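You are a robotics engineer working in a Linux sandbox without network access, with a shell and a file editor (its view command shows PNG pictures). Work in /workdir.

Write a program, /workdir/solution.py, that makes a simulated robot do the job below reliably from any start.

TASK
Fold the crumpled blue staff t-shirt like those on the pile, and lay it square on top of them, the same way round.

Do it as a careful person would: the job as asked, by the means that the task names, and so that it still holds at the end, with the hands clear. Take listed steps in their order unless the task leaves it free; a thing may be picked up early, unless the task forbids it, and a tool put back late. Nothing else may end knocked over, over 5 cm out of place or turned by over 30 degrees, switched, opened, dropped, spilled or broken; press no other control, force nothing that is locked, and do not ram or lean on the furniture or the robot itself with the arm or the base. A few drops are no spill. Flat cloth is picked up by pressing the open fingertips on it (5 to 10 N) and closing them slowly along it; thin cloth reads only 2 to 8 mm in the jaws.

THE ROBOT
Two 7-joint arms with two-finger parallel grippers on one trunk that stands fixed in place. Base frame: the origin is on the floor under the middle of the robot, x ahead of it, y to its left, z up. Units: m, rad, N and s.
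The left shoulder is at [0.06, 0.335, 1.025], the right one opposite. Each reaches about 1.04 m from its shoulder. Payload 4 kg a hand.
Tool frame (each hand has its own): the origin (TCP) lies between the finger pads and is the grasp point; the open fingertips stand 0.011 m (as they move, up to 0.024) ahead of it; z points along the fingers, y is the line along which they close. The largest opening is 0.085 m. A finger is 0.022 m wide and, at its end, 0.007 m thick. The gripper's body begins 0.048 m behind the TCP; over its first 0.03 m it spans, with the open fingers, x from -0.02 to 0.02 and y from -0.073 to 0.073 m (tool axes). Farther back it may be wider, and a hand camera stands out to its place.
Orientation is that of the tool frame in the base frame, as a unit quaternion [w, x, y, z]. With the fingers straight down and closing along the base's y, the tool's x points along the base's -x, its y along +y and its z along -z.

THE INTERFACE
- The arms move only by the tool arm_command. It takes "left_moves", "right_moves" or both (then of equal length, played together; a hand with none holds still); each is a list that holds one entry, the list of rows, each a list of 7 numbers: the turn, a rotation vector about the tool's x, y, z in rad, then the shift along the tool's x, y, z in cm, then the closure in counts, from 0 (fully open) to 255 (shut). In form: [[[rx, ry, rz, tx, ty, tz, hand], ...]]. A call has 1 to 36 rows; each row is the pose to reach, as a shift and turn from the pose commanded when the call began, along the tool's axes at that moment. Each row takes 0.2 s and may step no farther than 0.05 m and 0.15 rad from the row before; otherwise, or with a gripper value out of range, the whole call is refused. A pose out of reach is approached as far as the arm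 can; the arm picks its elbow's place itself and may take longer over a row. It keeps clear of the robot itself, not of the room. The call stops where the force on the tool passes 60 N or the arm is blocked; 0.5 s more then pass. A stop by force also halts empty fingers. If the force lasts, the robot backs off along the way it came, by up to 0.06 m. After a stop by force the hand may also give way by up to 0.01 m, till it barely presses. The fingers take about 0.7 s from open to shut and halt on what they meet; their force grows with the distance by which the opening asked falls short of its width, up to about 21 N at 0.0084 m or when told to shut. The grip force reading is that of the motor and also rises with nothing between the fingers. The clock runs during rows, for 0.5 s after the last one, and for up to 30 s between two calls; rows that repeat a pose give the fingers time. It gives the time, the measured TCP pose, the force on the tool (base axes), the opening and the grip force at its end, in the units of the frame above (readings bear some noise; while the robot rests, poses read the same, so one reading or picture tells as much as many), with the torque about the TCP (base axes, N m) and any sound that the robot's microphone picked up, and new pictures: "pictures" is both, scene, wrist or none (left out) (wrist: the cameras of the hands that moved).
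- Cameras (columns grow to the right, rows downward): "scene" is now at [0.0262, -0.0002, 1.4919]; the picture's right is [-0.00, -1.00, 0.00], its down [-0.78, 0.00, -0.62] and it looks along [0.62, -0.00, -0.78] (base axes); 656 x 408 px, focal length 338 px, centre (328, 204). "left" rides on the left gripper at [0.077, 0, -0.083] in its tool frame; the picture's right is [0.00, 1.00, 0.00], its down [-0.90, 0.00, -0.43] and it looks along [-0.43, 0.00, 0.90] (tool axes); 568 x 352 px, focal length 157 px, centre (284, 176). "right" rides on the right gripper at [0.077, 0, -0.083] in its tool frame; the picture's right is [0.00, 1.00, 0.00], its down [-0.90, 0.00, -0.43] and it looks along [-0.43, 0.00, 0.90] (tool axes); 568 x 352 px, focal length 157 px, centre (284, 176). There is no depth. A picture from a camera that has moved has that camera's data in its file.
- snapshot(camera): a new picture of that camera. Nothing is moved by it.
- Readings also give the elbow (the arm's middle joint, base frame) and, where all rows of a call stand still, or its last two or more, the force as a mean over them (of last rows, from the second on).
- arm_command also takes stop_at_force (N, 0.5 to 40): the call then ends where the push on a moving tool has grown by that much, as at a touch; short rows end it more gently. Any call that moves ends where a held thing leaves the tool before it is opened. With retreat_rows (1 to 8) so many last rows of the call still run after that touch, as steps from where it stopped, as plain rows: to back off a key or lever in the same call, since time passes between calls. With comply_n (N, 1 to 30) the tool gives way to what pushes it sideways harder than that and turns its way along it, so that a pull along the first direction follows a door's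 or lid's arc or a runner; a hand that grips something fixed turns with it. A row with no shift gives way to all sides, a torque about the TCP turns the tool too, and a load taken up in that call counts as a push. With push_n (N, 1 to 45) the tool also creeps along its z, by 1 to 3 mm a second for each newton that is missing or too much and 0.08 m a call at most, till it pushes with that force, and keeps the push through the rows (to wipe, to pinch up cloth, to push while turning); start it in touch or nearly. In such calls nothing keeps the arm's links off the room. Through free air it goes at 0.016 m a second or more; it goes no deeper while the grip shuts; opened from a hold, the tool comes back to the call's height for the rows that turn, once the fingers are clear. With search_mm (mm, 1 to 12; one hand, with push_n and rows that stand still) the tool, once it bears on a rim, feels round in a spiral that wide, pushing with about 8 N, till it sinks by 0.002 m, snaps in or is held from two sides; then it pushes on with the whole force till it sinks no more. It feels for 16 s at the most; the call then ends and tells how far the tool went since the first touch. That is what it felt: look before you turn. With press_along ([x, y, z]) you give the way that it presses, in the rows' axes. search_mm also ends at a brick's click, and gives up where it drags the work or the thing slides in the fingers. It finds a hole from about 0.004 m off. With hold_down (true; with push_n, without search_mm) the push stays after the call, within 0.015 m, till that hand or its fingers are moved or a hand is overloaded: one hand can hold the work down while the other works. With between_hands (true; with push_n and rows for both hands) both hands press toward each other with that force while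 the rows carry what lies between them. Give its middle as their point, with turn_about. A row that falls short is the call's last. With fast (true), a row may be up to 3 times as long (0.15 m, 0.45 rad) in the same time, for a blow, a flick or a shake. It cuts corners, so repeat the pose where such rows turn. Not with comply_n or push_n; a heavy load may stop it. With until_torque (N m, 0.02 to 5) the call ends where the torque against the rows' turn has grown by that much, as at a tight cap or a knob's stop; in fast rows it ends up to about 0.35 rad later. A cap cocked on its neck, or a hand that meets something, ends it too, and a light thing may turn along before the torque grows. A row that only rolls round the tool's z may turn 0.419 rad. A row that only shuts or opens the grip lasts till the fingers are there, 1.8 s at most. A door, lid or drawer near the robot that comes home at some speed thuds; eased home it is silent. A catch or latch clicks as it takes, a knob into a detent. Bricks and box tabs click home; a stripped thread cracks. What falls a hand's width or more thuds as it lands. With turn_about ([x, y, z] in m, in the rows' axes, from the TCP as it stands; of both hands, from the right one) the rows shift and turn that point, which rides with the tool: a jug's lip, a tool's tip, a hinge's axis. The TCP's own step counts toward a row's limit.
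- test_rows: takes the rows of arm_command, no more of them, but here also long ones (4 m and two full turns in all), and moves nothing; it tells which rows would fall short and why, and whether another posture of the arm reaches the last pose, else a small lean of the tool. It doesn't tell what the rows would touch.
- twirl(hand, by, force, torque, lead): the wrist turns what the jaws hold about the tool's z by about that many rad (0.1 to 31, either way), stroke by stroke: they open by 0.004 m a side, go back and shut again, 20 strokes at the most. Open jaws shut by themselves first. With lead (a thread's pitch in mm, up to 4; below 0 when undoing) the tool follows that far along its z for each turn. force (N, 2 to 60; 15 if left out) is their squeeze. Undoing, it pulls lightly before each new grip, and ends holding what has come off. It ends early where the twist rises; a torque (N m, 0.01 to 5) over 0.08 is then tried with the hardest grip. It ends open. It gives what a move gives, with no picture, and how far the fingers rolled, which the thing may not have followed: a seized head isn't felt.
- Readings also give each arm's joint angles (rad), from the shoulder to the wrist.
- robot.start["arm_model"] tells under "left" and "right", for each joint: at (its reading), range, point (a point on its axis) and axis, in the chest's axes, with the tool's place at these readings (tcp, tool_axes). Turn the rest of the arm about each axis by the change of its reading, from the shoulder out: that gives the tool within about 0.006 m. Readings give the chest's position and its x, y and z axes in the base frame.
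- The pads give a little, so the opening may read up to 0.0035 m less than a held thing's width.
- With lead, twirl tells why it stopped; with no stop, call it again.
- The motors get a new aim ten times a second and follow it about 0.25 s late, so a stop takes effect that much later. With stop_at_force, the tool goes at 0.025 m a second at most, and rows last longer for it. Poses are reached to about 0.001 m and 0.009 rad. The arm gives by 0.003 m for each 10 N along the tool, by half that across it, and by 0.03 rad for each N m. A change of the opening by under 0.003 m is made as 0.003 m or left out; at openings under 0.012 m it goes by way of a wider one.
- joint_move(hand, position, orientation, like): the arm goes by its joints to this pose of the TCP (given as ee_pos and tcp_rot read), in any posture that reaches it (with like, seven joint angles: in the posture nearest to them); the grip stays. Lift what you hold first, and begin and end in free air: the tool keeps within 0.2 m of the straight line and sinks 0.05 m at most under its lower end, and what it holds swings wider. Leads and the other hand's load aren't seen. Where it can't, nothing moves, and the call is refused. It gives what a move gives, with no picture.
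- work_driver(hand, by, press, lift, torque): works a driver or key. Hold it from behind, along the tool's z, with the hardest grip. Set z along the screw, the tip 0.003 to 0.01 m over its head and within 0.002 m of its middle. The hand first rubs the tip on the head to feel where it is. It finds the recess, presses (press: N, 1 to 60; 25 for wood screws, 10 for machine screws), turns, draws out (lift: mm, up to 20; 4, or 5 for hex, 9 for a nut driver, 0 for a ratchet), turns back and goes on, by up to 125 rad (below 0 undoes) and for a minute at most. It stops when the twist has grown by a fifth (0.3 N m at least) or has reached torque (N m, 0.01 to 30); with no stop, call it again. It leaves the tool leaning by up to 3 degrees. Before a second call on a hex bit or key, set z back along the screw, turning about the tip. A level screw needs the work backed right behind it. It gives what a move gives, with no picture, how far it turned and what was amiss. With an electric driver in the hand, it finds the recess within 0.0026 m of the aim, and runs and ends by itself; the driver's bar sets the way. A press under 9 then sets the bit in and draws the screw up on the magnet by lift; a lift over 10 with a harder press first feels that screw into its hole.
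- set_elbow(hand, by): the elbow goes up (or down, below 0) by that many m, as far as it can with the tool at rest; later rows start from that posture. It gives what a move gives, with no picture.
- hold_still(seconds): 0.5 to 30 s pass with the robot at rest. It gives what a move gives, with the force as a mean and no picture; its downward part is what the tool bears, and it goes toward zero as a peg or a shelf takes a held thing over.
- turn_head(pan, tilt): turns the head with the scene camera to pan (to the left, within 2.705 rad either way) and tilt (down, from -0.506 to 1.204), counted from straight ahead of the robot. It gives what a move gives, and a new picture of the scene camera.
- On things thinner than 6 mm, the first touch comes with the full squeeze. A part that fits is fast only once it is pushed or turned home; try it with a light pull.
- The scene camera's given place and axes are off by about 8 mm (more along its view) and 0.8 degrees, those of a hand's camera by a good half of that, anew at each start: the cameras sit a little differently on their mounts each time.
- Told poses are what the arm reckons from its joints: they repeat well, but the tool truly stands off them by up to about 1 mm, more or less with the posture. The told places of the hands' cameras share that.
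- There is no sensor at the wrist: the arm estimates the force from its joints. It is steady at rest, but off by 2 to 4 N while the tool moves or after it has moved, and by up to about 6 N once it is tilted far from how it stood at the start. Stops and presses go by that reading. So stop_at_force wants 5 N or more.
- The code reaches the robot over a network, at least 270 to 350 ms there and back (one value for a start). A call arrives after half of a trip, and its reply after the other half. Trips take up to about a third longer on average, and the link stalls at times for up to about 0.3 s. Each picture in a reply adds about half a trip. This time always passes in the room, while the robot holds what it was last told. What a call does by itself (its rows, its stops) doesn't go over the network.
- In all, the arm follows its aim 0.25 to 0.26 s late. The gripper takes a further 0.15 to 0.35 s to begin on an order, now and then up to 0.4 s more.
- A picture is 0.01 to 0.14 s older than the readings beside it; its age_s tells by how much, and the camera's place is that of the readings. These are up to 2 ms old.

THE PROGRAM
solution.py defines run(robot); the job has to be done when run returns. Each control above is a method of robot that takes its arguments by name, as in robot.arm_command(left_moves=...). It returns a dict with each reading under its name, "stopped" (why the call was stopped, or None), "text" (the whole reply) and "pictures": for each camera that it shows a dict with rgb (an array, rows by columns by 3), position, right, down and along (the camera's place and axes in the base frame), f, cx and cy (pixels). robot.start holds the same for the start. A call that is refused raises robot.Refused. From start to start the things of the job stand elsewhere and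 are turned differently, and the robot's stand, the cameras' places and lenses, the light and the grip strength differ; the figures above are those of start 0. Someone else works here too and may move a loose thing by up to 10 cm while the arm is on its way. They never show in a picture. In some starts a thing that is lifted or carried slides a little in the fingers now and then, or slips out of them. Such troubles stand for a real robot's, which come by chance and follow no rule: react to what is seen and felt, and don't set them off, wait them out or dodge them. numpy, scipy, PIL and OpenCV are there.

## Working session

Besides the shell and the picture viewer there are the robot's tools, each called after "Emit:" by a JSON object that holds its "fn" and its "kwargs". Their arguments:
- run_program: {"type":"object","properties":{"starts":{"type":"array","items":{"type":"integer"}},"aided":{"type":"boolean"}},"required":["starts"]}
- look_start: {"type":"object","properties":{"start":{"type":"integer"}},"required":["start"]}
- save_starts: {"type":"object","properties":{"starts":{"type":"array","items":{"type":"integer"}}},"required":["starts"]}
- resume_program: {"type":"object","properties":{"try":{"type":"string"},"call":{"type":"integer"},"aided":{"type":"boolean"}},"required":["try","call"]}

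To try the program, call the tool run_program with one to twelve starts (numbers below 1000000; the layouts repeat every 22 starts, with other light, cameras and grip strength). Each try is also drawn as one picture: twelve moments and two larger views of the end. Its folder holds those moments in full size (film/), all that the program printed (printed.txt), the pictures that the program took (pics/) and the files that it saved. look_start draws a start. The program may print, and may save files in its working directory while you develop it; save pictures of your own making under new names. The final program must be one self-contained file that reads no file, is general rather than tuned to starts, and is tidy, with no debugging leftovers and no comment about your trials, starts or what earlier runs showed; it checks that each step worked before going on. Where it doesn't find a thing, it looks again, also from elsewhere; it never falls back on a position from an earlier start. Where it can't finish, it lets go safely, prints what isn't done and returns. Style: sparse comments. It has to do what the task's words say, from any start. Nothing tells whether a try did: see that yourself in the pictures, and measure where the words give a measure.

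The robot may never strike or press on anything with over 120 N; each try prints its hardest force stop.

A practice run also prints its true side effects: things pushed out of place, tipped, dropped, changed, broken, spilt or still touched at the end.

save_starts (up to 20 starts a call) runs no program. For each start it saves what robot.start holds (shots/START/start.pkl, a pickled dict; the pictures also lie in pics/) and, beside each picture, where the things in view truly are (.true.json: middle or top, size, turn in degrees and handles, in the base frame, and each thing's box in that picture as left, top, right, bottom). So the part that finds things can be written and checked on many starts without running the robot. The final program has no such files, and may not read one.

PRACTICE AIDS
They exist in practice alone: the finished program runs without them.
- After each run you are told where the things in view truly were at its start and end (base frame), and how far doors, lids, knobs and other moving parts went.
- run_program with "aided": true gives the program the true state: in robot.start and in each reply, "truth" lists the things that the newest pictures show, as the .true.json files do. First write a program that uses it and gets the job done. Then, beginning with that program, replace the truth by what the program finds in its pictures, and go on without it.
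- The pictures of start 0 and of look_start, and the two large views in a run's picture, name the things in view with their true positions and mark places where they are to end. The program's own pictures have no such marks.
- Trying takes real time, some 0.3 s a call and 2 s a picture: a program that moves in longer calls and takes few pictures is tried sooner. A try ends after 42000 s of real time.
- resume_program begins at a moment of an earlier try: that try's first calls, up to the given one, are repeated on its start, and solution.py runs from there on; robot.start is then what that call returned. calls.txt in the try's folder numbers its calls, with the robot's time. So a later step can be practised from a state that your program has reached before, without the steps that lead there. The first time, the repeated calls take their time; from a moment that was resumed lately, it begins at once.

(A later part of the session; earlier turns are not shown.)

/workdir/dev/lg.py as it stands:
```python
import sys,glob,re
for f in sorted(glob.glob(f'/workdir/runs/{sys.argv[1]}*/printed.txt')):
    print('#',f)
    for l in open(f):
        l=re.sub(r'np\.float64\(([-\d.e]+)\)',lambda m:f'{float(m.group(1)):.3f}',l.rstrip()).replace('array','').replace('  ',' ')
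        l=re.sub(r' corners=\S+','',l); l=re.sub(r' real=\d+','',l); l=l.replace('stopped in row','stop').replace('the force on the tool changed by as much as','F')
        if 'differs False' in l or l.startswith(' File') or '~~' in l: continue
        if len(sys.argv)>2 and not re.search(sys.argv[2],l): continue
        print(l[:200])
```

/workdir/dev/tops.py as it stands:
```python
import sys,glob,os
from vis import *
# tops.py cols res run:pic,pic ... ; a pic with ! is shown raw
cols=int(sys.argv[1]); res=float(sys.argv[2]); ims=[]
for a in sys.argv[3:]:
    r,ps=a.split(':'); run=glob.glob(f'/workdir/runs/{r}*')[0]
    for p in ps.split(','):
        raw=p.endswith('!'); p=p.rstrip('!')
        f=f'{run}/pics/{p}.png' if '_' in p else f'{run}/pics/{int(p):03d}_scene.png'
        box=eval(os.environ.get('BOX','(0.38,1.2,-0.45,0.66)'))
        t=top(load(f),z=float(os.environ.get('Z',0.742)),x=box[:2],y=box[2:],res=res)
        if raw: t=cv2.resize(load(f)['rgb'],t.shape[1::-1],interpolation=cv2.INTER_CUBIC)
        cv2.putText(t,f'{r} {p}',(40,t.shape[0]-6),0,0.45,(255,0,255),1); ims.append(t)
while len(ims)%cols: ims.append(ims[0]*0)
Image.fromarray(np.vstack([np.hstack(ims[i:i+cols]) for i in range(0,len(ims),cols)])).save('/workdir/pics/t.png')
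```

View /workdir/pics/t.png

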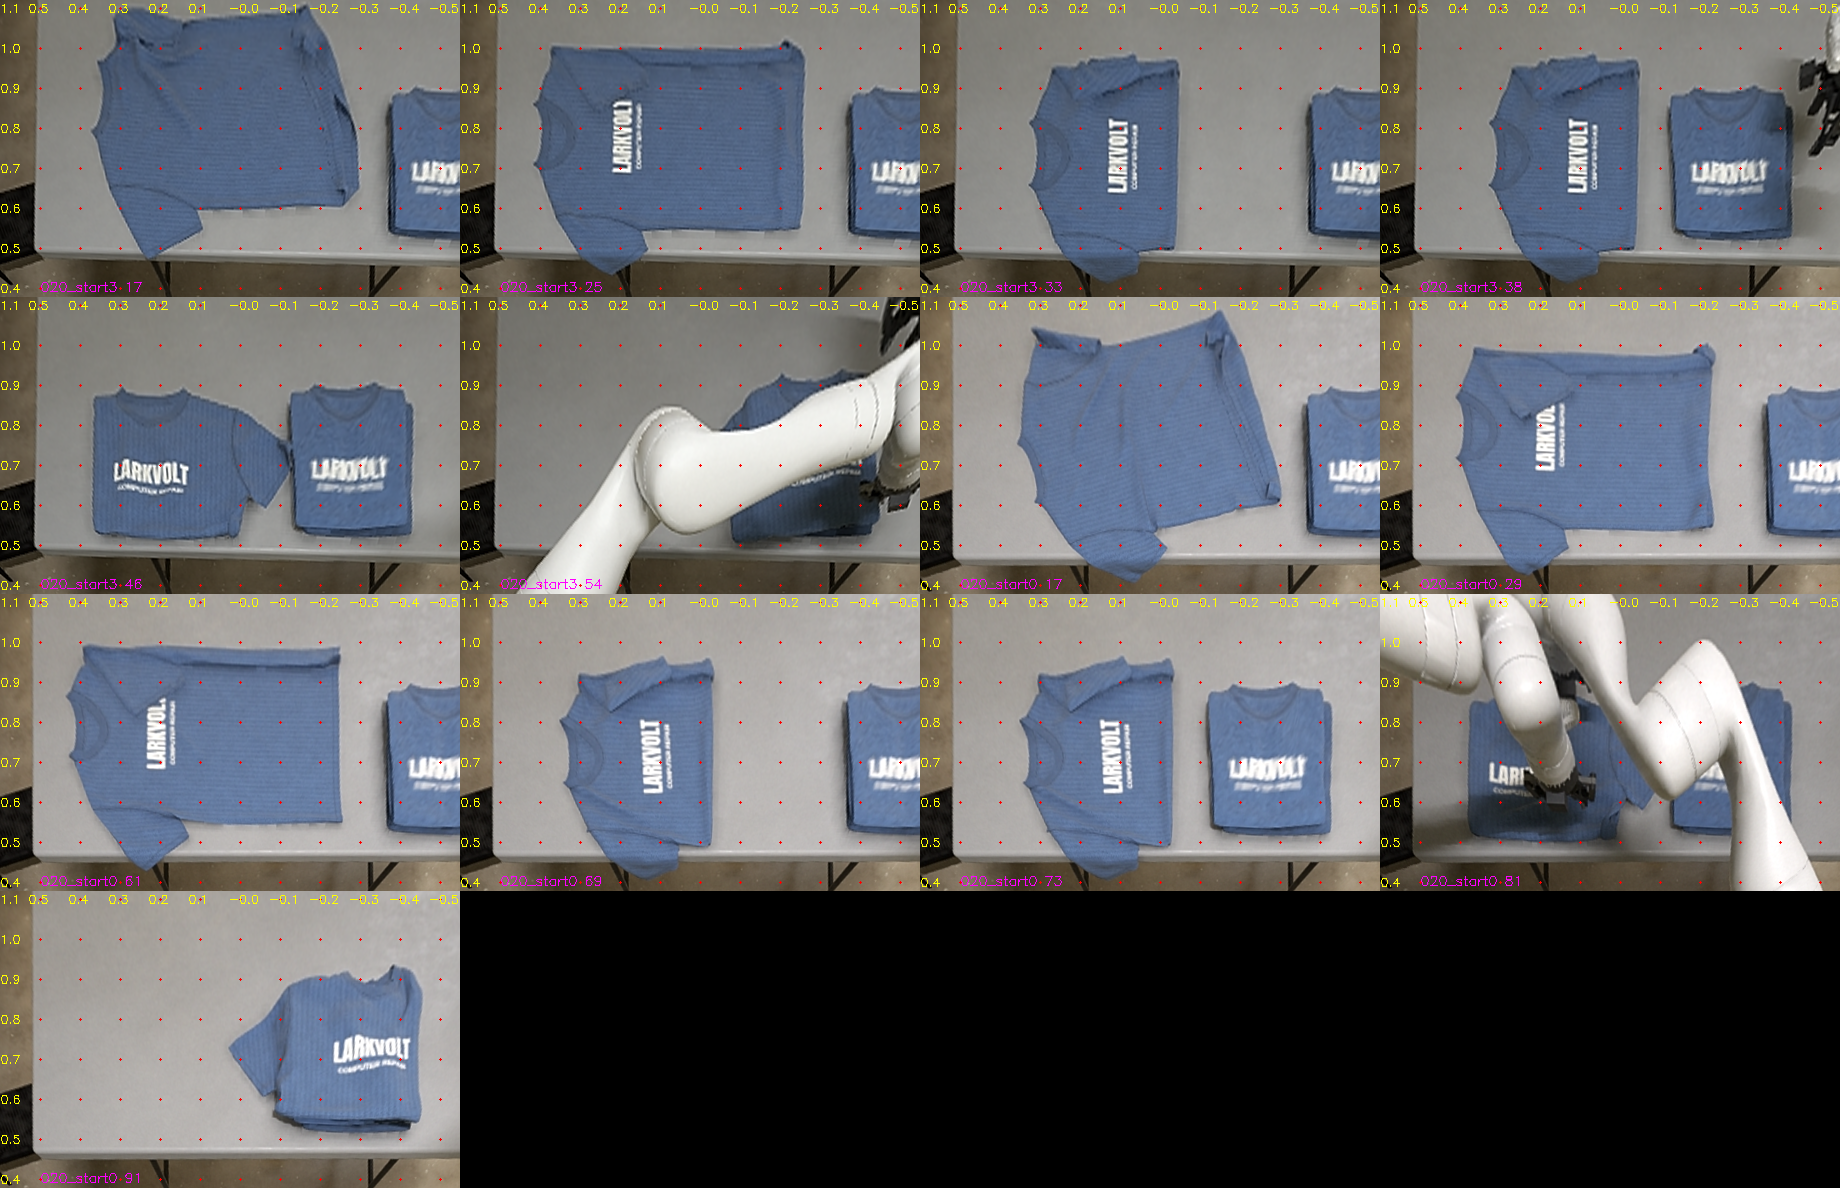

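```bash
cd /workdir; grep -n "" runs/020_start3/calls.txt | sed -n '28,60p' | cut -c1-330; grep -n TEXT runs/020_start*/printed.txt | cut -c1-400; tail -25 runs/015_start0/solution.py; python3 dev/lg.py 015 | cut -c1-200 | head -40
```

```text
28:28 122.3 s arm_command
29:29 127.1 s arm_command
30:30 130.4 s arm_command
31:31 134.2 s arm_command
32:32 135.7 s arm_command
33:33 140.8 s arm_command
34:34 142.7 s arm_command
35:35 149.8 s arm_command
36:36 154.5 s arm_command
37:37 156.2 s arm_command
38:38 160.6 s arm_command
39:39 168.1 s arm_command
40:40 174.4 s arm_command
41:41 176.6 s arm_command
42:42 184.1 s arm_command
43:43 188.0 s arm_command
44:44 189.9 s arm_command
45:45 194.3 s arm_command
46:46 196.9 s arm_command
47:47 198.6 s turn_head
48:48 200.6 s turn_head
49:49 202.4 s turn_head
    g.move(right=[dict(dp=[0, -0.02, 0]), dict(z=0.9)])
    piles(g)
    def go(tag, L, R, **k):
        t = g.read['clock']
        g.move(left=L, right=R, **k)
        print(tag, round(g.read['clock'] - t, 1), [np.round(1000 * (g.pose(h)[0] - d['p'])).tolist() for h, d in zip(HANDS, (L, R))], g.read['left_elbow'], g.read['right_elbow'], g.read['text'].split('clock')[0][:300].replace('\n', ' '))
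    a = -0.65
    go('Apinch', dict(p=[0.55, 0.13, 0.87], yaw=PI + a, grip=255), dict(p=[0.78, -0.045, 0.87], yaw=a, grip=255), pictures='scene')
    go('up', dict(p=[0.55, 0.1, 1.2], yaw=PI + a / 2), dict(p=[0.82, 0.0, 1.2], yaw=a / 2), pictures='scene')
    go('over', dict(p=[0.545, -0.2, 1.08], yaw=PI, lean=[0.3, -0.4]), dict(p=[0.835, -0.2, 1.08], yaw=0), pictures='scene')
    go('mid', dict(p=[0.545, -0.33, 0.95]), dict(p=[0.835, -0.33, 0.95]), pictures='scene')
    go('laid', dict(p=[0.545, -0.49, 0.81]), dict(p=[0.835, -0.49, 0.81]), pictures='scene')
    go('B0', dict(p=[0.545, -0.235, 0.86], lean=[0.35, 0]), dict(p=[0.835, -0.235, 0.86]))
    go('B', dict(p=[0.545, -0.235, 0.80], lean=[0.35, 0]), dict(p=[0.835, -0.235, 0.80]), pictures='both')
    go('Bv', dict(p=[0.545, -0.235, 0.80], lean=[0.15, 0]), dict(p=[0.835, -0.235, 0.80]), pictures='scene')
    go('Bup', dict(p=[0.545, -0.44, 1.01], lean=[0.3, -0.4]), dict(p=[0.835, -0.44, 1.01]), pictures='scene')
    go('Bdown', dict(p=[0.545, -0.21, 0.81], lean=[0.3, 0]), dict(p=[0.835, -0.21, 0.81]))
    g.move(left=[dict(z=0.9), dict(p=[0.5, 0.55, 1.0], lean=[0, 0])], right=[dict(z=0.9), dict(p=[0.71, -0.18, 0.87], yaw=-PI / 2, grip=0)])
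    piles(g)
    g.move(right=[dict(z=0.745, step=0.03)])
    g.say('down')
    g.move(right=dict(dp=[0, -0.168, 0], step=0.02), pictures='both')
    g.say('pushed')
    g.move(right=[dict(dp=[0, 0.02, 0]), dict(z=0.9)])
    piles(g)
# /workdir/runs/015_start0/printed.txt
[{'name': 'folded blue t-shirt', 'centre': [0.71, -0.504, 0.769], 'size': [0.286, 0.372, 0.02], 'yaw': -89.0, 'tilt': 0, 'foot_top_z': [0.76, 0.779]}, {'name': 'folded blue t-shirt', 'centre': [0.716,
[down] t=50.9
  l p=[0.5, 0.55, 1.001] F=[-0.2, 2.3, -0.2] gap=0.0652 gf=0.0
  r p=[0.708, -0.701, 0.745] F=[-0.9, 0.4, 4.5] gap=0.0652 gf=0.1
  own=[[0.493, -0.074, 0.749], [0.942, -0.173, 0.754], [1.08, 0.309, 0.755], [0.467, 0.363, 0.738]] neck=[0.797, 0.426, 0.742] open=0.79 top=0.781
[pushed] t=58.9
  l p=[0.5, 0.55, 1.001] F=[-0.6, 2.1, 0.2] gap=0.0652 gf=0.0
  r p=[0.709, -0.521, 0.744] F=[-1.7, -0.4, 1.1] gap=0.0652 gf=0.0
  own=[[0.493, -0.074, 0.749], [0.942, -0.173, 0.754], [1.08, 0.309, 0.755], [0.467, 0.363, 0.738]] neck=[0.797, 0.426, 0.742] open=0.79 top=0.781
[([0.707, -0.362, 0.769], None, [0.286, 0.372, 0.02]), ([0.712, -0.367, 0.749], None, [0.286, 0.372, 0.02])]
Apinch 4.3 [[1.0, 0.0, 1.0], [1.0, -1.0, -2.0]] [0.3119, 0.261, 1.3541] [0.4282, -0.216, 1.1929]
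up 3.6 [[2.0, 0.0, 0.0], [4.0, -1.0, -3.0]] [0.2351, 0.264, 1.402] [0.3468, -0.2401, 1.319]
over 3.4 [[2.0, 1.0, 1.0], [2.0, -0.0, -1.0]] [0.2459, 0.161, 1.362] [0.388, -0.3082, 1.287]
mid 1.9 [[2.0, 0.0, 2.0], [1.0, -1.0, -1.0]] [0.275, 0.053, 1.258] [0.425, -0.3631, 1.2322]
laid 3.6 [[2.0, 1.0, -0.0], [-1.0, -1.0, -2.0]] [0.2631, -0.027, 1.116] [0.4441, -0.4949, 1.079]
B0 2.4 [[2.0, -0.0, 1.0], [1.0, -3.0, -2.0]] [0.2551, 0.018, 1.2279] [0.471, -0.3629, 1.108]
B 1.4 [[2.0, 0.0, 1.0], [1.0, -2.0, -2.0]] [0.259, 0.007, 1.2059] [0.4757, -0.364, 1.0768]
Bv 1.8 [[1.0, -0.0, 1.0], [1.0, -2.0, -2.0]] [0.3018, 0.0191, 1.172] [0.476, -0.3651, 1.077]
Bup 3.1 [[3.0, 0.0, 1.0], [0.0, -1.0, -2.0]] [0.2529, 0.0201, 1.2341] [0.4239, -0.4649, 1.1879]
Bdown 3.3 [[2.0, -1.0, 2.0], [1.0, -2.0, -1.0]] [0.267, 0.0238, 1.226] [0.4771, -0.3508, 1.0799]
[([0.707, -0.362, 0.769], None, [0.286, 0.372, 0.02]), ([0.712, -0.367, 0.749], None, [0.286, 0.372, 0.02])]
[down] t=97.7
  l p=[0.5, 0.549, 1.002] F=[0.0, 2.0, -0.2] gap=0.0000 gf=16.2
  r p=[0.71, -0.182, 0.744] F=[-2.4, 0.7, 1.2] gap=0.0852 gf=0.1
  own=[[0.493, -0.074, 0.749], [0.942, -0.173, 0.754], [1.08, 0.309, 0.755], [0.467, 0.363, 0.738]] neck=[0.797, 0.426, 0.742] open=0.79 top=0.781
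[pushed] t=101.1
  l p=[0.5, 0.549, 1.002] F=[0.0, 2.1, -0.4] gap=0.0000 gf=16.7
  r p=[0.71, -0.348, 0.744] F=[-0.4, -0.5, 1.9] gap=0.0852 gf=0.1
  own=[[0.493, -0.074, 0.749], [0.942, -0.173, 0.754], [1.08, 0.309, 0.755], [0.467, 0.363, 0.738]] neck=[0.797, 0.426, 0.742] open=0.79 top=0.781
[([0.701, -0.504, 0.769], None, [0.286, 0.372, 0.02]), ([0.71, -0.503, 0.749], None, [0.286, 0.372, 0.02])]
```

```bash
cd /workdir; python3 - <<'E'
from PIL import Image
fs=[f'runs/020_start3/pics/{k:03d}_scene.png' for k in (31,32,44,52,53)]+[f'runs/020_start0/pics/{k:03d}_scene.png' for k in (78,89,90,91)]
ims=[Image.open(f) for f in fs]
W,H=ims[0].size
o=Image.new('RGB',(W*3,330*3))
for i,m in enumerate(ims): o.paste(m.crop((0,0,W,330)),((i%3)*W,(i//3)*330))
o.save('pics/t.png')
E
```

```text
(no output)
```

View /workdir/pics/t.png

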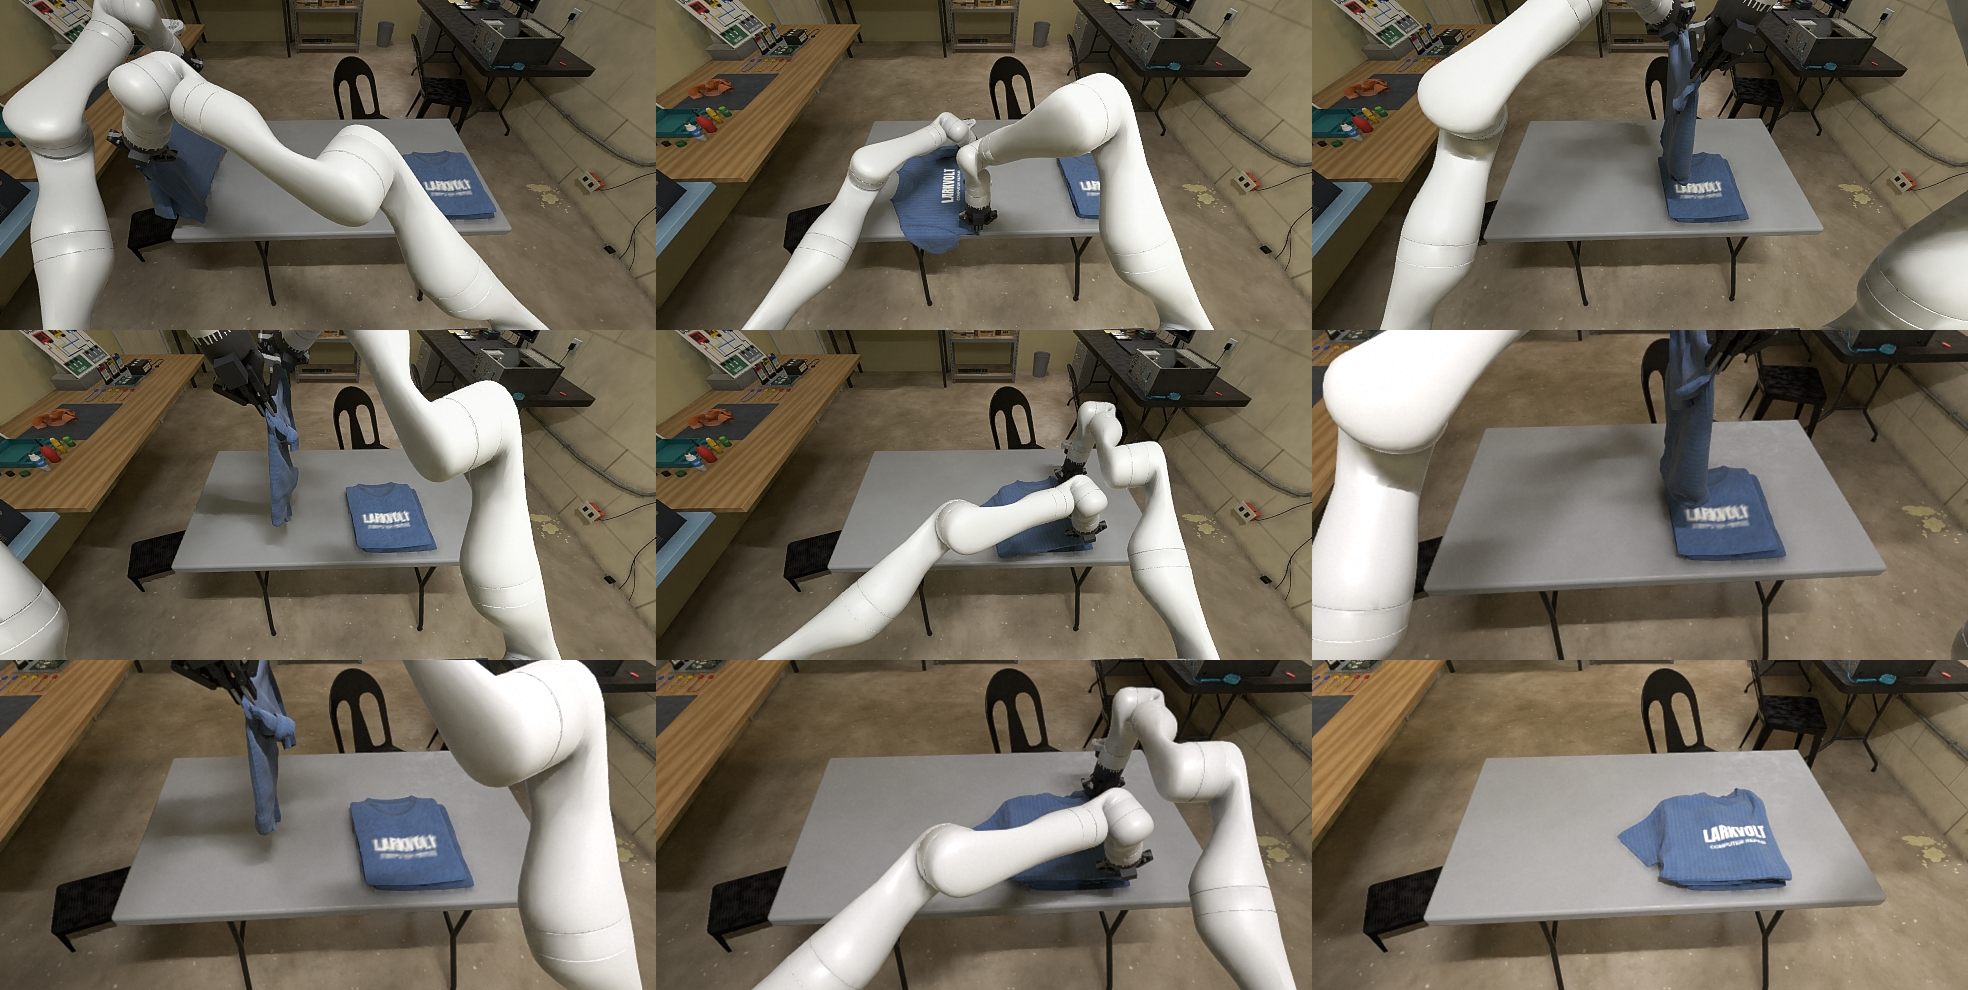

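```bash
cd /workdir/dev; Z=0.785 BOX="(0.45,0.97,-0.5,0.1)" python3 tops.py 3 0.001 020_start3:54,56,57 020_start0:91 020_start0:91! 020_start3:46!; cp ../pics/t.png ../pics/t1.png; ls ../runs/020_start3/film
```

```text
00_0s.png
01_15s.png
02_42s.png
03_63s.png
04_84s.png
05_106s.png
06_127s.png
07_141s.png
08_161s.png
09_184s.png
10_199s.png
11_203s.png
```

View /workdir/pics/t1.png

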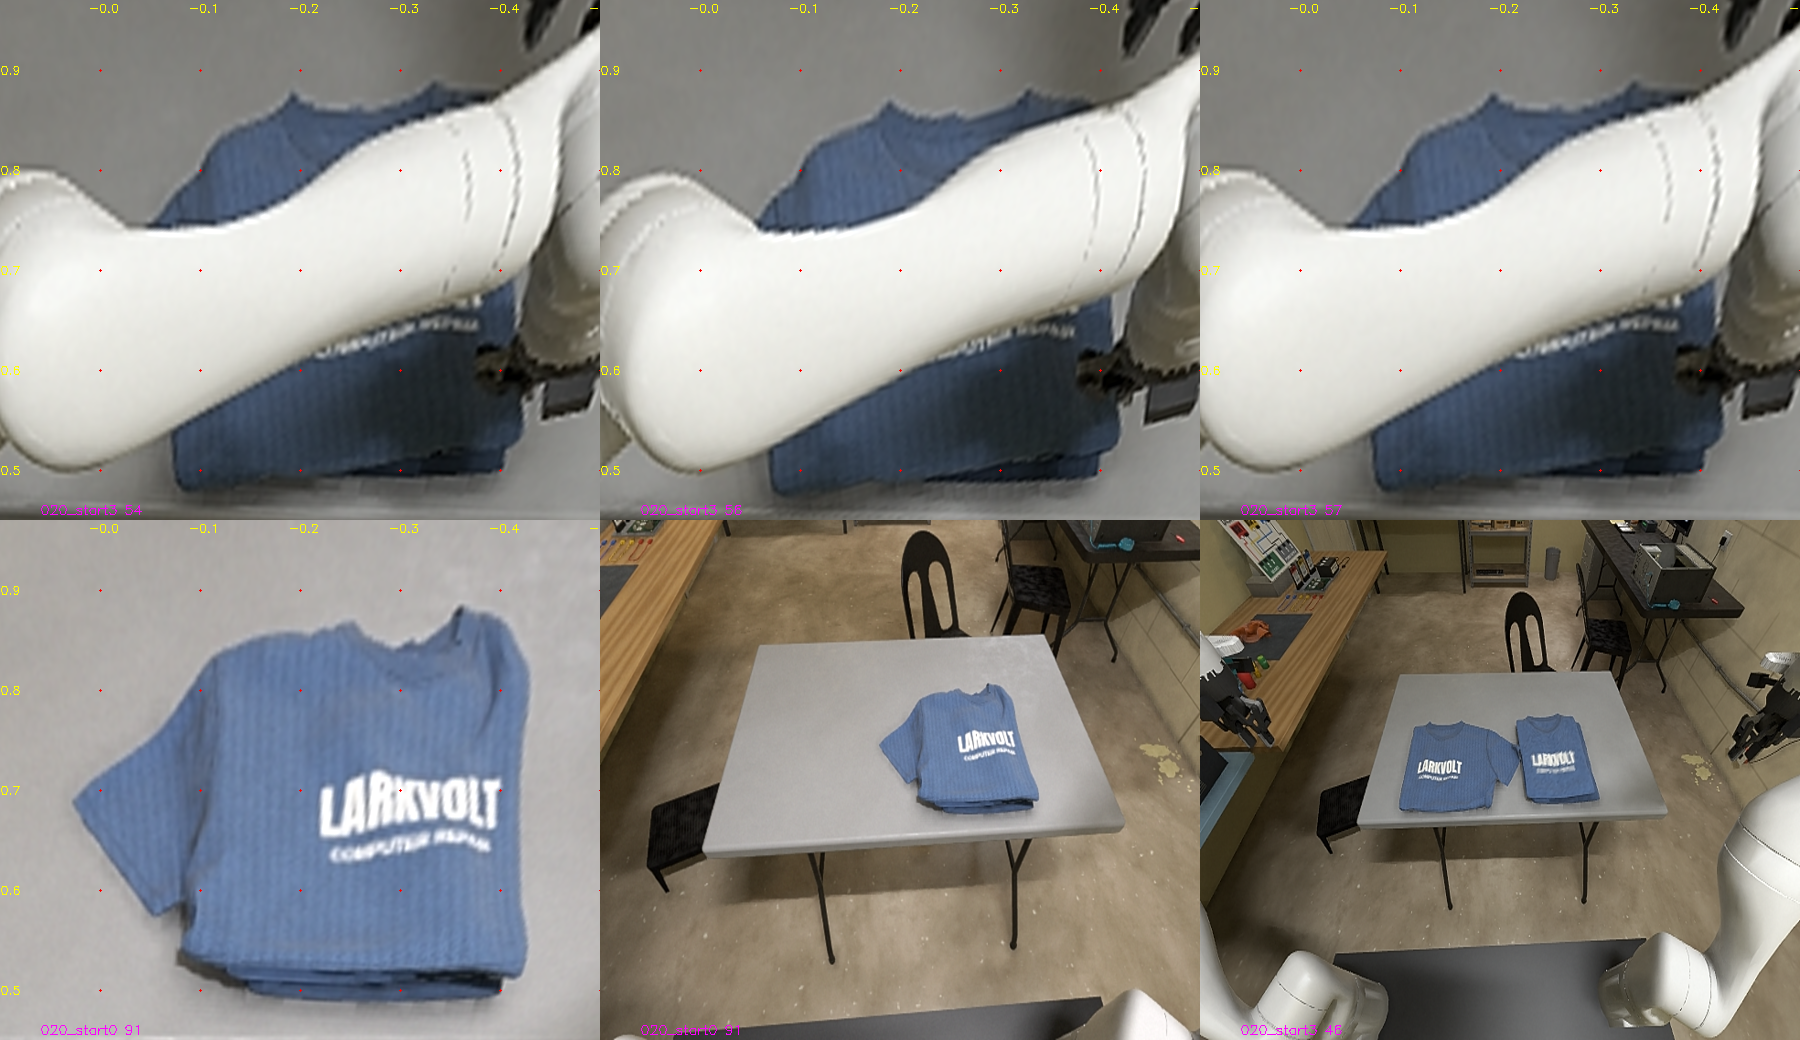

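View /workdir/runs/020_start3/film.png

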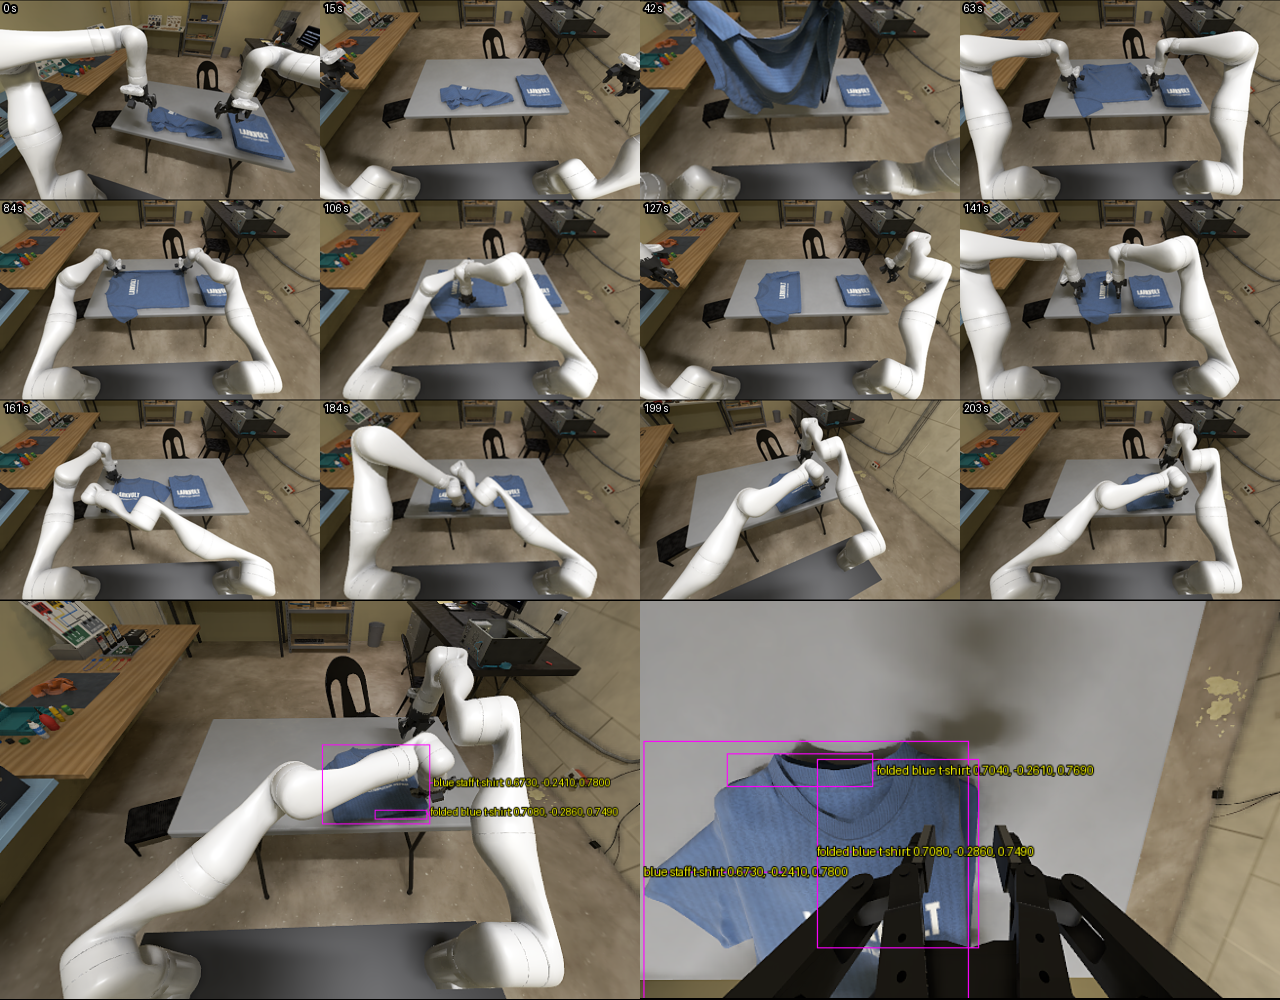

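```bash
cd /workdir; sed -n '/^def run/,$p' runs/014_start0/solution.py | head -60; python3 dev/lg.py 014 | cut -c1-200 | head -90; ls runs/014_start0/pics | grep scene.png | tr '\n' ' '
```

```text
def run(robot):
    g = Rig(robot)
    g.move(left=dict(p=[0.6, 0.36, 0.93], yaw=PI / 2), right=dict(p=[0.52, -0.1, 0.93], yaw=-PI / 2))
    pinch(g, left=([0.658, 0.390], PI / 2 - 0.1), right=([0.602, -0.077], -PI / 2 - 0.2))
    g.move(left=[dict(dp=[0.01, 0, 0.02]), dict(p=[0.75, 0.36, 0.905], yaw=PI / 2), dict(p=[0.965, 0.36, 1.285])],
           right=[dict(dp=[0.01, 0, 0.02]), dict(p=[0.72, -0.15, 0.905], yaw=-PI / 2), dict(p=[0.965, -0.235, 1.285])])
    g.say('up')
    g.move(left=dict(dp=[0, 0.025, 0], step=0.005), right=dict(dp=[0, -0.025, 0]), stop_at_force=5)
    g.say('stretched')
    y = {h: g.at[h][1] - 0.002 * SIDE[h] for h in HANDS}
    both(g, lambda h: [dict(p=[1.03, y[h], 1.27]), dict(p=[1.015, y[h], 1.22]), dict(p=[0.56, y[h], 0.795]), dict(p=[0.505, y[h], 0.756], step=0.03)])
    g.say('laid')
    both(g, lambda h: [dict(grip=150), dict(dp=[-0.025, 0.01 * SIDE[h], 0.01]), dict(dp=[0, 0, 0.1]), dict(p=[0.5, 0.55 * SIDE[h], 1.0])], pictures='scene')
    g.say('A')
    c, neck = own(g)[:, :2], np.array(shirt(g)['neck'][:2])
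    e = unit(c[1] - c[0]); u = np.array([-e[1], e[0]])
    hem = c[1] - 0.082 * e + 0.02 * u
    top = neck + 0.15 * e - 0.025 * u
    print(e, hem, top)
    e = unit(top - hem); u = e.copy(); e = np.array([e[1], -e[0]])
    a = np.arctan2(e[1], e[0])
    g.move(left=dict(p=[*top, 0.9]), right=dict(p=[*hem, 0.9]))
    pinch(g, left=(top, PI / 2 + a), right=(hem, -PI / 2 + a))
    P = {'left': top, 'right': hem}
    both(g, lambda h: [dict(p=[*(P[h] - 0.01 * e), 0.77]), dict(p=[*(P[h] - 0.215 * e), 0.97])])
    g.say('up')
    both(g, lambda h: dict(dp=[*(0.016 * SIDE[h] * u), 0], step=0.004), stop_at_force=5, pictures='scene')
    g.say('stretched')
    P = {h: g.at[h][:2] + 0.215 * e - 0.001 * SIDE[h] * u for h in HANDS}
    both(g, lambda h: [dict(p=[*(P[h] - 0.215 * e), 0.95]), dict(p=[*(P[h] - 0.05 * e), 0.79]), dict(p=[*(P[h] + 0.025 * e), 0.758], step=0.03)])
    g.say('laid')
    both(g, lambda h: [dict(grip=150), dict(dp=[0.025, 0.01 * SIDE[h], 0.01]), dict(dp=[0, 0, 0.1]), dict(p=[0.5, 0.55 * SIDE[h], 1.0])], pictures='scene')
    g.say('B')
    print(shirt(g))

    neck = np.array(shirt(g)['neck'][:2])
    mid = neck - 0.345 * u + 0.008 * e
    near, far = mid - 0.122 * e, mid + 0.122 * e
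    lean = 0.43 * e
    g.move(left=dict(p=[*near, 0.9], yaw=PI + a, lean=lean), right=dict(p=[*far, 0.9], yaw=-PI + a, lean=lean))
    pinch(g, lean=lean, left=(near, PI + a), right=(far, -PI + a))
    both(g, lambda h: [dict(dp=[0, 0, 0.03]), dict(dp=[0, 0.02, 0.09])], pictures='both')
    g.say('lifted')
    Y = {'left': -0.378, 'right': -0.63}
    g.move(left=dict(p=[0.49, 0.12, 1.15], yaw=PI, lean=[0.43, 0]), right=dict(p=[0.742, 0.12, 1.15], yaw=-PI, lean=[0.43, 0]), pictures='both')
    g.say('up')
    g.move(left=[dict(p=[0.52, -0.05, 1.18], yaw=0.75 * PI), dict(p=[0.56, Y['left'], 1.18], yaw=PI / 2)],
           right=[dict(p=[0.70, -0.228, 1.18], yaw=-1.25 * PI), dict(p=[0.56, Y['right'], 1.18], yaw=-1.5 * PI)], pictures='both')
    g.say('turned')
    go = lambda *pts, **k: both(g, lambda h: [dict(p=[x, Y[h], z], lean=easy_lean(h, [x, Y[h], z])) for x, z in pts], **k)
    for k in 'ab':
        swing(g, SW[k], Y, wait=1.0, pictures='both')
        g.say('swing ' + k)
        go((0.66, 0.93), (0.68, 1.17))
        if k == 'a':
            swing(g, SW['a'][:7], Y, wait=0.5)
            for i in range(7):
                r = robot.test_rows(left_moves=[[[0, 0, 0, 0, 0, 0, 255]]])
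                print([t.get('neck') for t in r['truth'] if 'staff' in t['name']], r['text'][:80].replace('\n', ' '))
    go((0.795, 1.17), pictures='both')
# /workdir/runs/014_start0/printed.txt
[down] t=53.0
  l p=[0.659, 0.39, 0.75] F=[-1.4, 2.0, 0.7] gap=0.0416 gf=0.0
  r p=[0.603, -0.077, 0.749] F=[0.4, 0.9, 5.2] gap=0.0416 gf=0.8
  own=[[0.493, -0.074, 0.749], [0.942, -0.173, 0.754], [1.08, 0.309, 0.755], [0.467, 0.363, 0.739]] neck=[0.797, 0.426, 0.742] open=0.79 top=0.781
[pinch] t=60.0
  l p=[0.659, 0.39, 0.75] F=[-0.6, 2.2, 6.2] gap=0.0040 gf=20.4
  r p=[0.603, -0.077, 0.751] F=[-0.7, 1.4, 5.4] gap=0.0048 gf=6.3
  own=[[0.511, -0.091, 0.742], [0.923, -0.18, 0.755], [1.069, 0.32, 0.755], [0.483, 0.383, 0.741]] neck=[0.779, 0.432, 0.742] open=0.78 top=0.779
[up] t=64.5
  l p=[0.965, 0.361, 1.281] F=[1.1, 2.8, -0.1] gap=0.0040 gf=20.7
  r p=[0.966, -0.236, 1.281] F=[0.2, 0.2, 0.8] gap=0.0044 gf=5.5
  own=[[0.97, -0.266, 1.19], [1.009, -0.259, 0.935], [1.032, 0.269, 0.806], [0.969, 0.295, 1.066]] neck=[0.994, 0.397, 1.16] open=0.16 top=1.285
[stretched] t=66.3
  l p=[0.964, 0.384, 1.28] F=[2.8, 0.8, 0.4] gap=0.0040 gf=20.6
  r p=[0.966, -0.259, 1.28] F=[0.1, 3.2, 0.5] gap=0.0044 gf=6.1
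  own=[[0.964, -0.267, 1.188], [0.994, -0.256, 0.932], [0.984, 0.259, 0.813], [0.964, 0.286, 1.078]] neck=[0.982, 0.405, 1.161] open=0.1 top=1.287
[laid] t=72.1
  l p=[0.504, 0.382, 0.755] F=[2.0, -0.2, 2.7] gap=0.0040 gf=20.9
  r p=[0.504, -0.258, 0.755] F=[0.3, 3.0, 3.3] gap=0.0040 gf=4.4
  own=[[0.589, -0.263, 0.742], [0.859, -0.261, 0.747], [0.973, 0.268, 0.748], [0.686, 0.277, 0.743]] neck=[0.623, 0.405, 0.742] open=0.75 top=0.764
[A] t=78.0
  l p=[0.499, 0.549, 0.996] F=[-0.1, 1.4, 1.6] gap=0.0348 gf=0.1
  r p=[0.499, -0.55, 0.997] F=[-0.9, 0.4, 1.4] gap=0.0352 gf=0.1
  own=[[0.593, -0.254, 0.742], [0.857, -0.258, 0.747], [0.973, 0.269, 0.748], [0.686, 0.277, 0.743]] neck=[0.621, 0.403, 0.742] open=0.75 top=0.764
[ 0.99988524 -0.01514978] [ 0.77531241 -0.23676001] [0.77060404 0.3757304 ]
[down] t=84.6
  l p=[0.77, 0.376, 0.749] F=[0.0, 1.5, 2.2] gap=0.0420 gf=0.1
  r p=[0.776, -0.238, 0.749] F=[-1.2, 0.7, 4.2] gap=0.0424 gf=0.1
  own=[[0.593, -0.254, 0.742], [0.858, -0.258, 0.747], [0.973, 0.269, 0.748], [0.686, 0.277, 0.743]] neck=[0.621, 0.403, 0.742] open=0.75 top=0.764
[pinch] t=92.1
  l p=[0.77, 0.376, 0.75] F=[-2.0, 1.0, 5.9] gap=0.0040 gf=4.0
  r p=[0.775, -0.238, 0.751] F=[-1.0, 0.4, 6.2] gap=0.0040 gf=20.6
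  own=[[0.596, -0.254, 0.742], [0.835, -0.262, 0.752], [0.963, 0.286, 0.748], [0.689, 0.278, 0.742]] neck=[0.636, 0.401, 0.742] open=0.73 top=0.764
[up] t=95.3
  l p=[0.556, 0.374, 0.964] F=[0.3, 1.8, 0.0] gap=0.0036 gf=4.1
  r p=[0.561, -0.238, 0.965] F=[-0.6, 1.1, 0.4] gap=0.0040 gf=21.5
  own=[[0.591, -0.255, 0.742], [0.575, -0.262, 0.897], [0.58, 0.287, 0.764], [0.688, 0.28, 0.744]] neck=[0.557, 0.397, 0.812] open=0.25 top=0.97
[stretched] t=97.7
  l p=[0.555, 0.389, 0.965] F=[0.2, 0.6, -0.4] gap=0.0036 gf=4.5
  r p=[0.561, -0.253, 0.965] F=[-2.1, 3.0, 0.3] gap=0.0040 gf=20.7
  own=[[0.591, -0.255, 0.742], [0.574, -0.271, 0.892], [0.578, 0.275, 0.775], [0.688, 0.28, 0.743]] neck=[0.559, 0.401, 0.81] open=0.25 top=0.97
[laid] t=100.8
  l p=[0.794, 0.391, 0.752] F=[0.4, 1.2, 1.4] gap=0.0036 gf=3.9
  r p=[0.801, -0.251, 0.755] F=[-1.7, 1.3, 4.9] gap=0.0044 gf=20.9
  own=[[0.62, -0.258, 0.742], [0.746, -0.269, 0.741], [0.618, 0.276, 0.746], [0.698, 0.281, 0.741]] neck=[0.647, 0.4, 0.742] open=0.57 top=0.764
[B] t=106.3
  l p=[0.499, 0.55, 0.994] F=[-0.9, 0.7, 1.1] gap=0.0348 gf=0.0
  r p=[0.499, -0.549, 0.996] F=[-1.0, 0.9, 1.0] gap=0.0352 gf=0.0
  own=[[0.623, -0.262, 0.742], [0.743, -0.275, 0.742], [0.622, 0.264, 0.746], [0.702, 0.269, 0.741]] neck=[0.649, 0.389, 0.742] open=0.57 top=0.764
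{'name': 'blue staff t-shirt', 'centre': [0.663, 0.087, 0.745], 'corners': [[0.823, -0.273, 0.742], [0.809, 0.376, 0.745], [0.506, 0.367, 0.75], [0.539, -0.275, 0.748]], 'top_z': 0.764, 'own_corners':
[down] t=114.5
  l p=[0.54, 0.042, 0.754] F=[-0.2, 4.0, 18.1] gap=0.0440 gf=3.1
  r p=[0.784, 0.046, 0.754] F=[-1.7, -0.5, 12.3] gap=0.0424 gf=0.9
  own=[[0.623, -0.262, 0.742], [0.743, -0.275, 0.742], [0.622, 0.264, 0.746], [0.702, 0.27, 0.741]] neck=[0.649, 0.389, 0.742] open=0.57 top=0.763
[pinch] t=121.4
  l p=[0.535, 0.044, 0.756] F=[2.8, 4.6, 7.1] gap=0.0052 gf=3.3
  r p=[0.779, 0.046, 0.755] F=[-0.8, 0.9, 6.4] gap=0.0052 gf=2.7
  own=[[0.623, -0.252, 0.742], [0.746, -0.264, 0.742], [0.621, 0.251, 0.746], [0.701, 0.258, 0.741]] neck=[0.646, 0.376, 0.742] open=0.55 top=0.764
[lifted] t=123.8
  l p=[0.534, 0.063, 0.872] F=[1.2, 3.1, 1.1] gap=0.0020 gf=21.0
  r p=[0.778, 0.063, 0.869] F=[-0.5, -0.4, -0.7] gap=0.0028 gf=20.6
  own=[[0.624, -0.181, 0.742], [0.742, -0.193, 0.742], [0.624, 0.235, 0.746], [0.703, 0.241, 0.741]] neck=[0.651, 0.361, 0.742] open=0.47 top=0.875
[up] t=126.6
  l p=[0.489, 0.119, 1.146] F=[2.8, 3.5, -0.6] gap=0.0020 gf=20.8
  r p=[0.742, 0.118, 1.143] F=[-1.7, 0.3, -0.6] gap=0.0028 gf=20.5
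  own=[[0.446, 0.089, 0.818], [0.793, 0.088, 0.815], [0.752, 0.127, 0.83], [0.494, 0.115, 0.832]] neck=[0.632, 0.128, 0.786] open=0.12 top=1.148
[turned] t=132.6
  l p=[0.561, -0.379, 1.176] F=[1.6, 3.6, 1.0] gap=0.0024 gf=21.1
  r p=[0.558, -0.631, 1.177] F=[0.4, 1.3, -1.5] gap=0.0028 gf=20.7
  own=[[0.53, -0.336, 0.848], [0.498, -0.627, 0.85], [0.561, -0.627, 0.858], [0.565, -0.364, 0.865]] neck=[0.56, -0.523, 0.817] open=0.11 top=1.186
took 2.32 nominal 2.4
[swing a] t=140.6
  l p=[0.579, -0.379, 0.822] F=[2.3, 3.5, 1.5] gap=0.0024 gf=20.7
  r p=[0.577, -0.631, 0.823] F=[0.0, 2.1, 0.6] gap=0.0028 gf=20.9
  own=[[0.819, -0.36, 0.757], [0.799, -0.659, 0.742], [0.874, -0.633, 0.771], [0.856, -0.352, 0.752]] neck=[0.84, -0.534, 0.781] open=0.35 top=0.831
took 1.52 nominal 1.2
[[0.693, -0.563, 0.792]] every row is in reach
[[0.792, -0.567, 0.791]] every row is in reach
[[0.736, -0.567, 0.788]] every row is in reach
[[0.703, -0.566, 0.79]] every row is in reach
[[0.759, -0.567, 0.788]] every row is in reach
[[0.746, -0.567, 0.788]] every row is in reach
[[0.717, -0.566, 0.789]] every row is in reach
took 2.92 nominal 3.0
[swing b] t=160.2
  l p=[0.579, -0.378, 0.822] F=[0.9, 1.1, 1.8] gap=0.0024 gf=21.0
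  r p=[0.577, -0.631, 0.823] F=[-0.2, 2.4, 0.7] gap=0.0028 gf=20.9
  own=[[0.815, -0.372, 0.782], [0.827, -0.67, 0.743], [0.876, -0.666, 0.751], [0.868, -0.354, 0.753]] neck=[0.849, -0.563, 0.781] open=0.34 top=0.836
[far] t=166.8
018_scene.png 030_scene.png 038_scene.png 040_scene.png 047_scene.png 048_scene.png 049_scene.png 052_scene.png 067_scene.png 069_scene.png 070_scene.png 076_scene.png 077_scene.png 078_scene.png 
```

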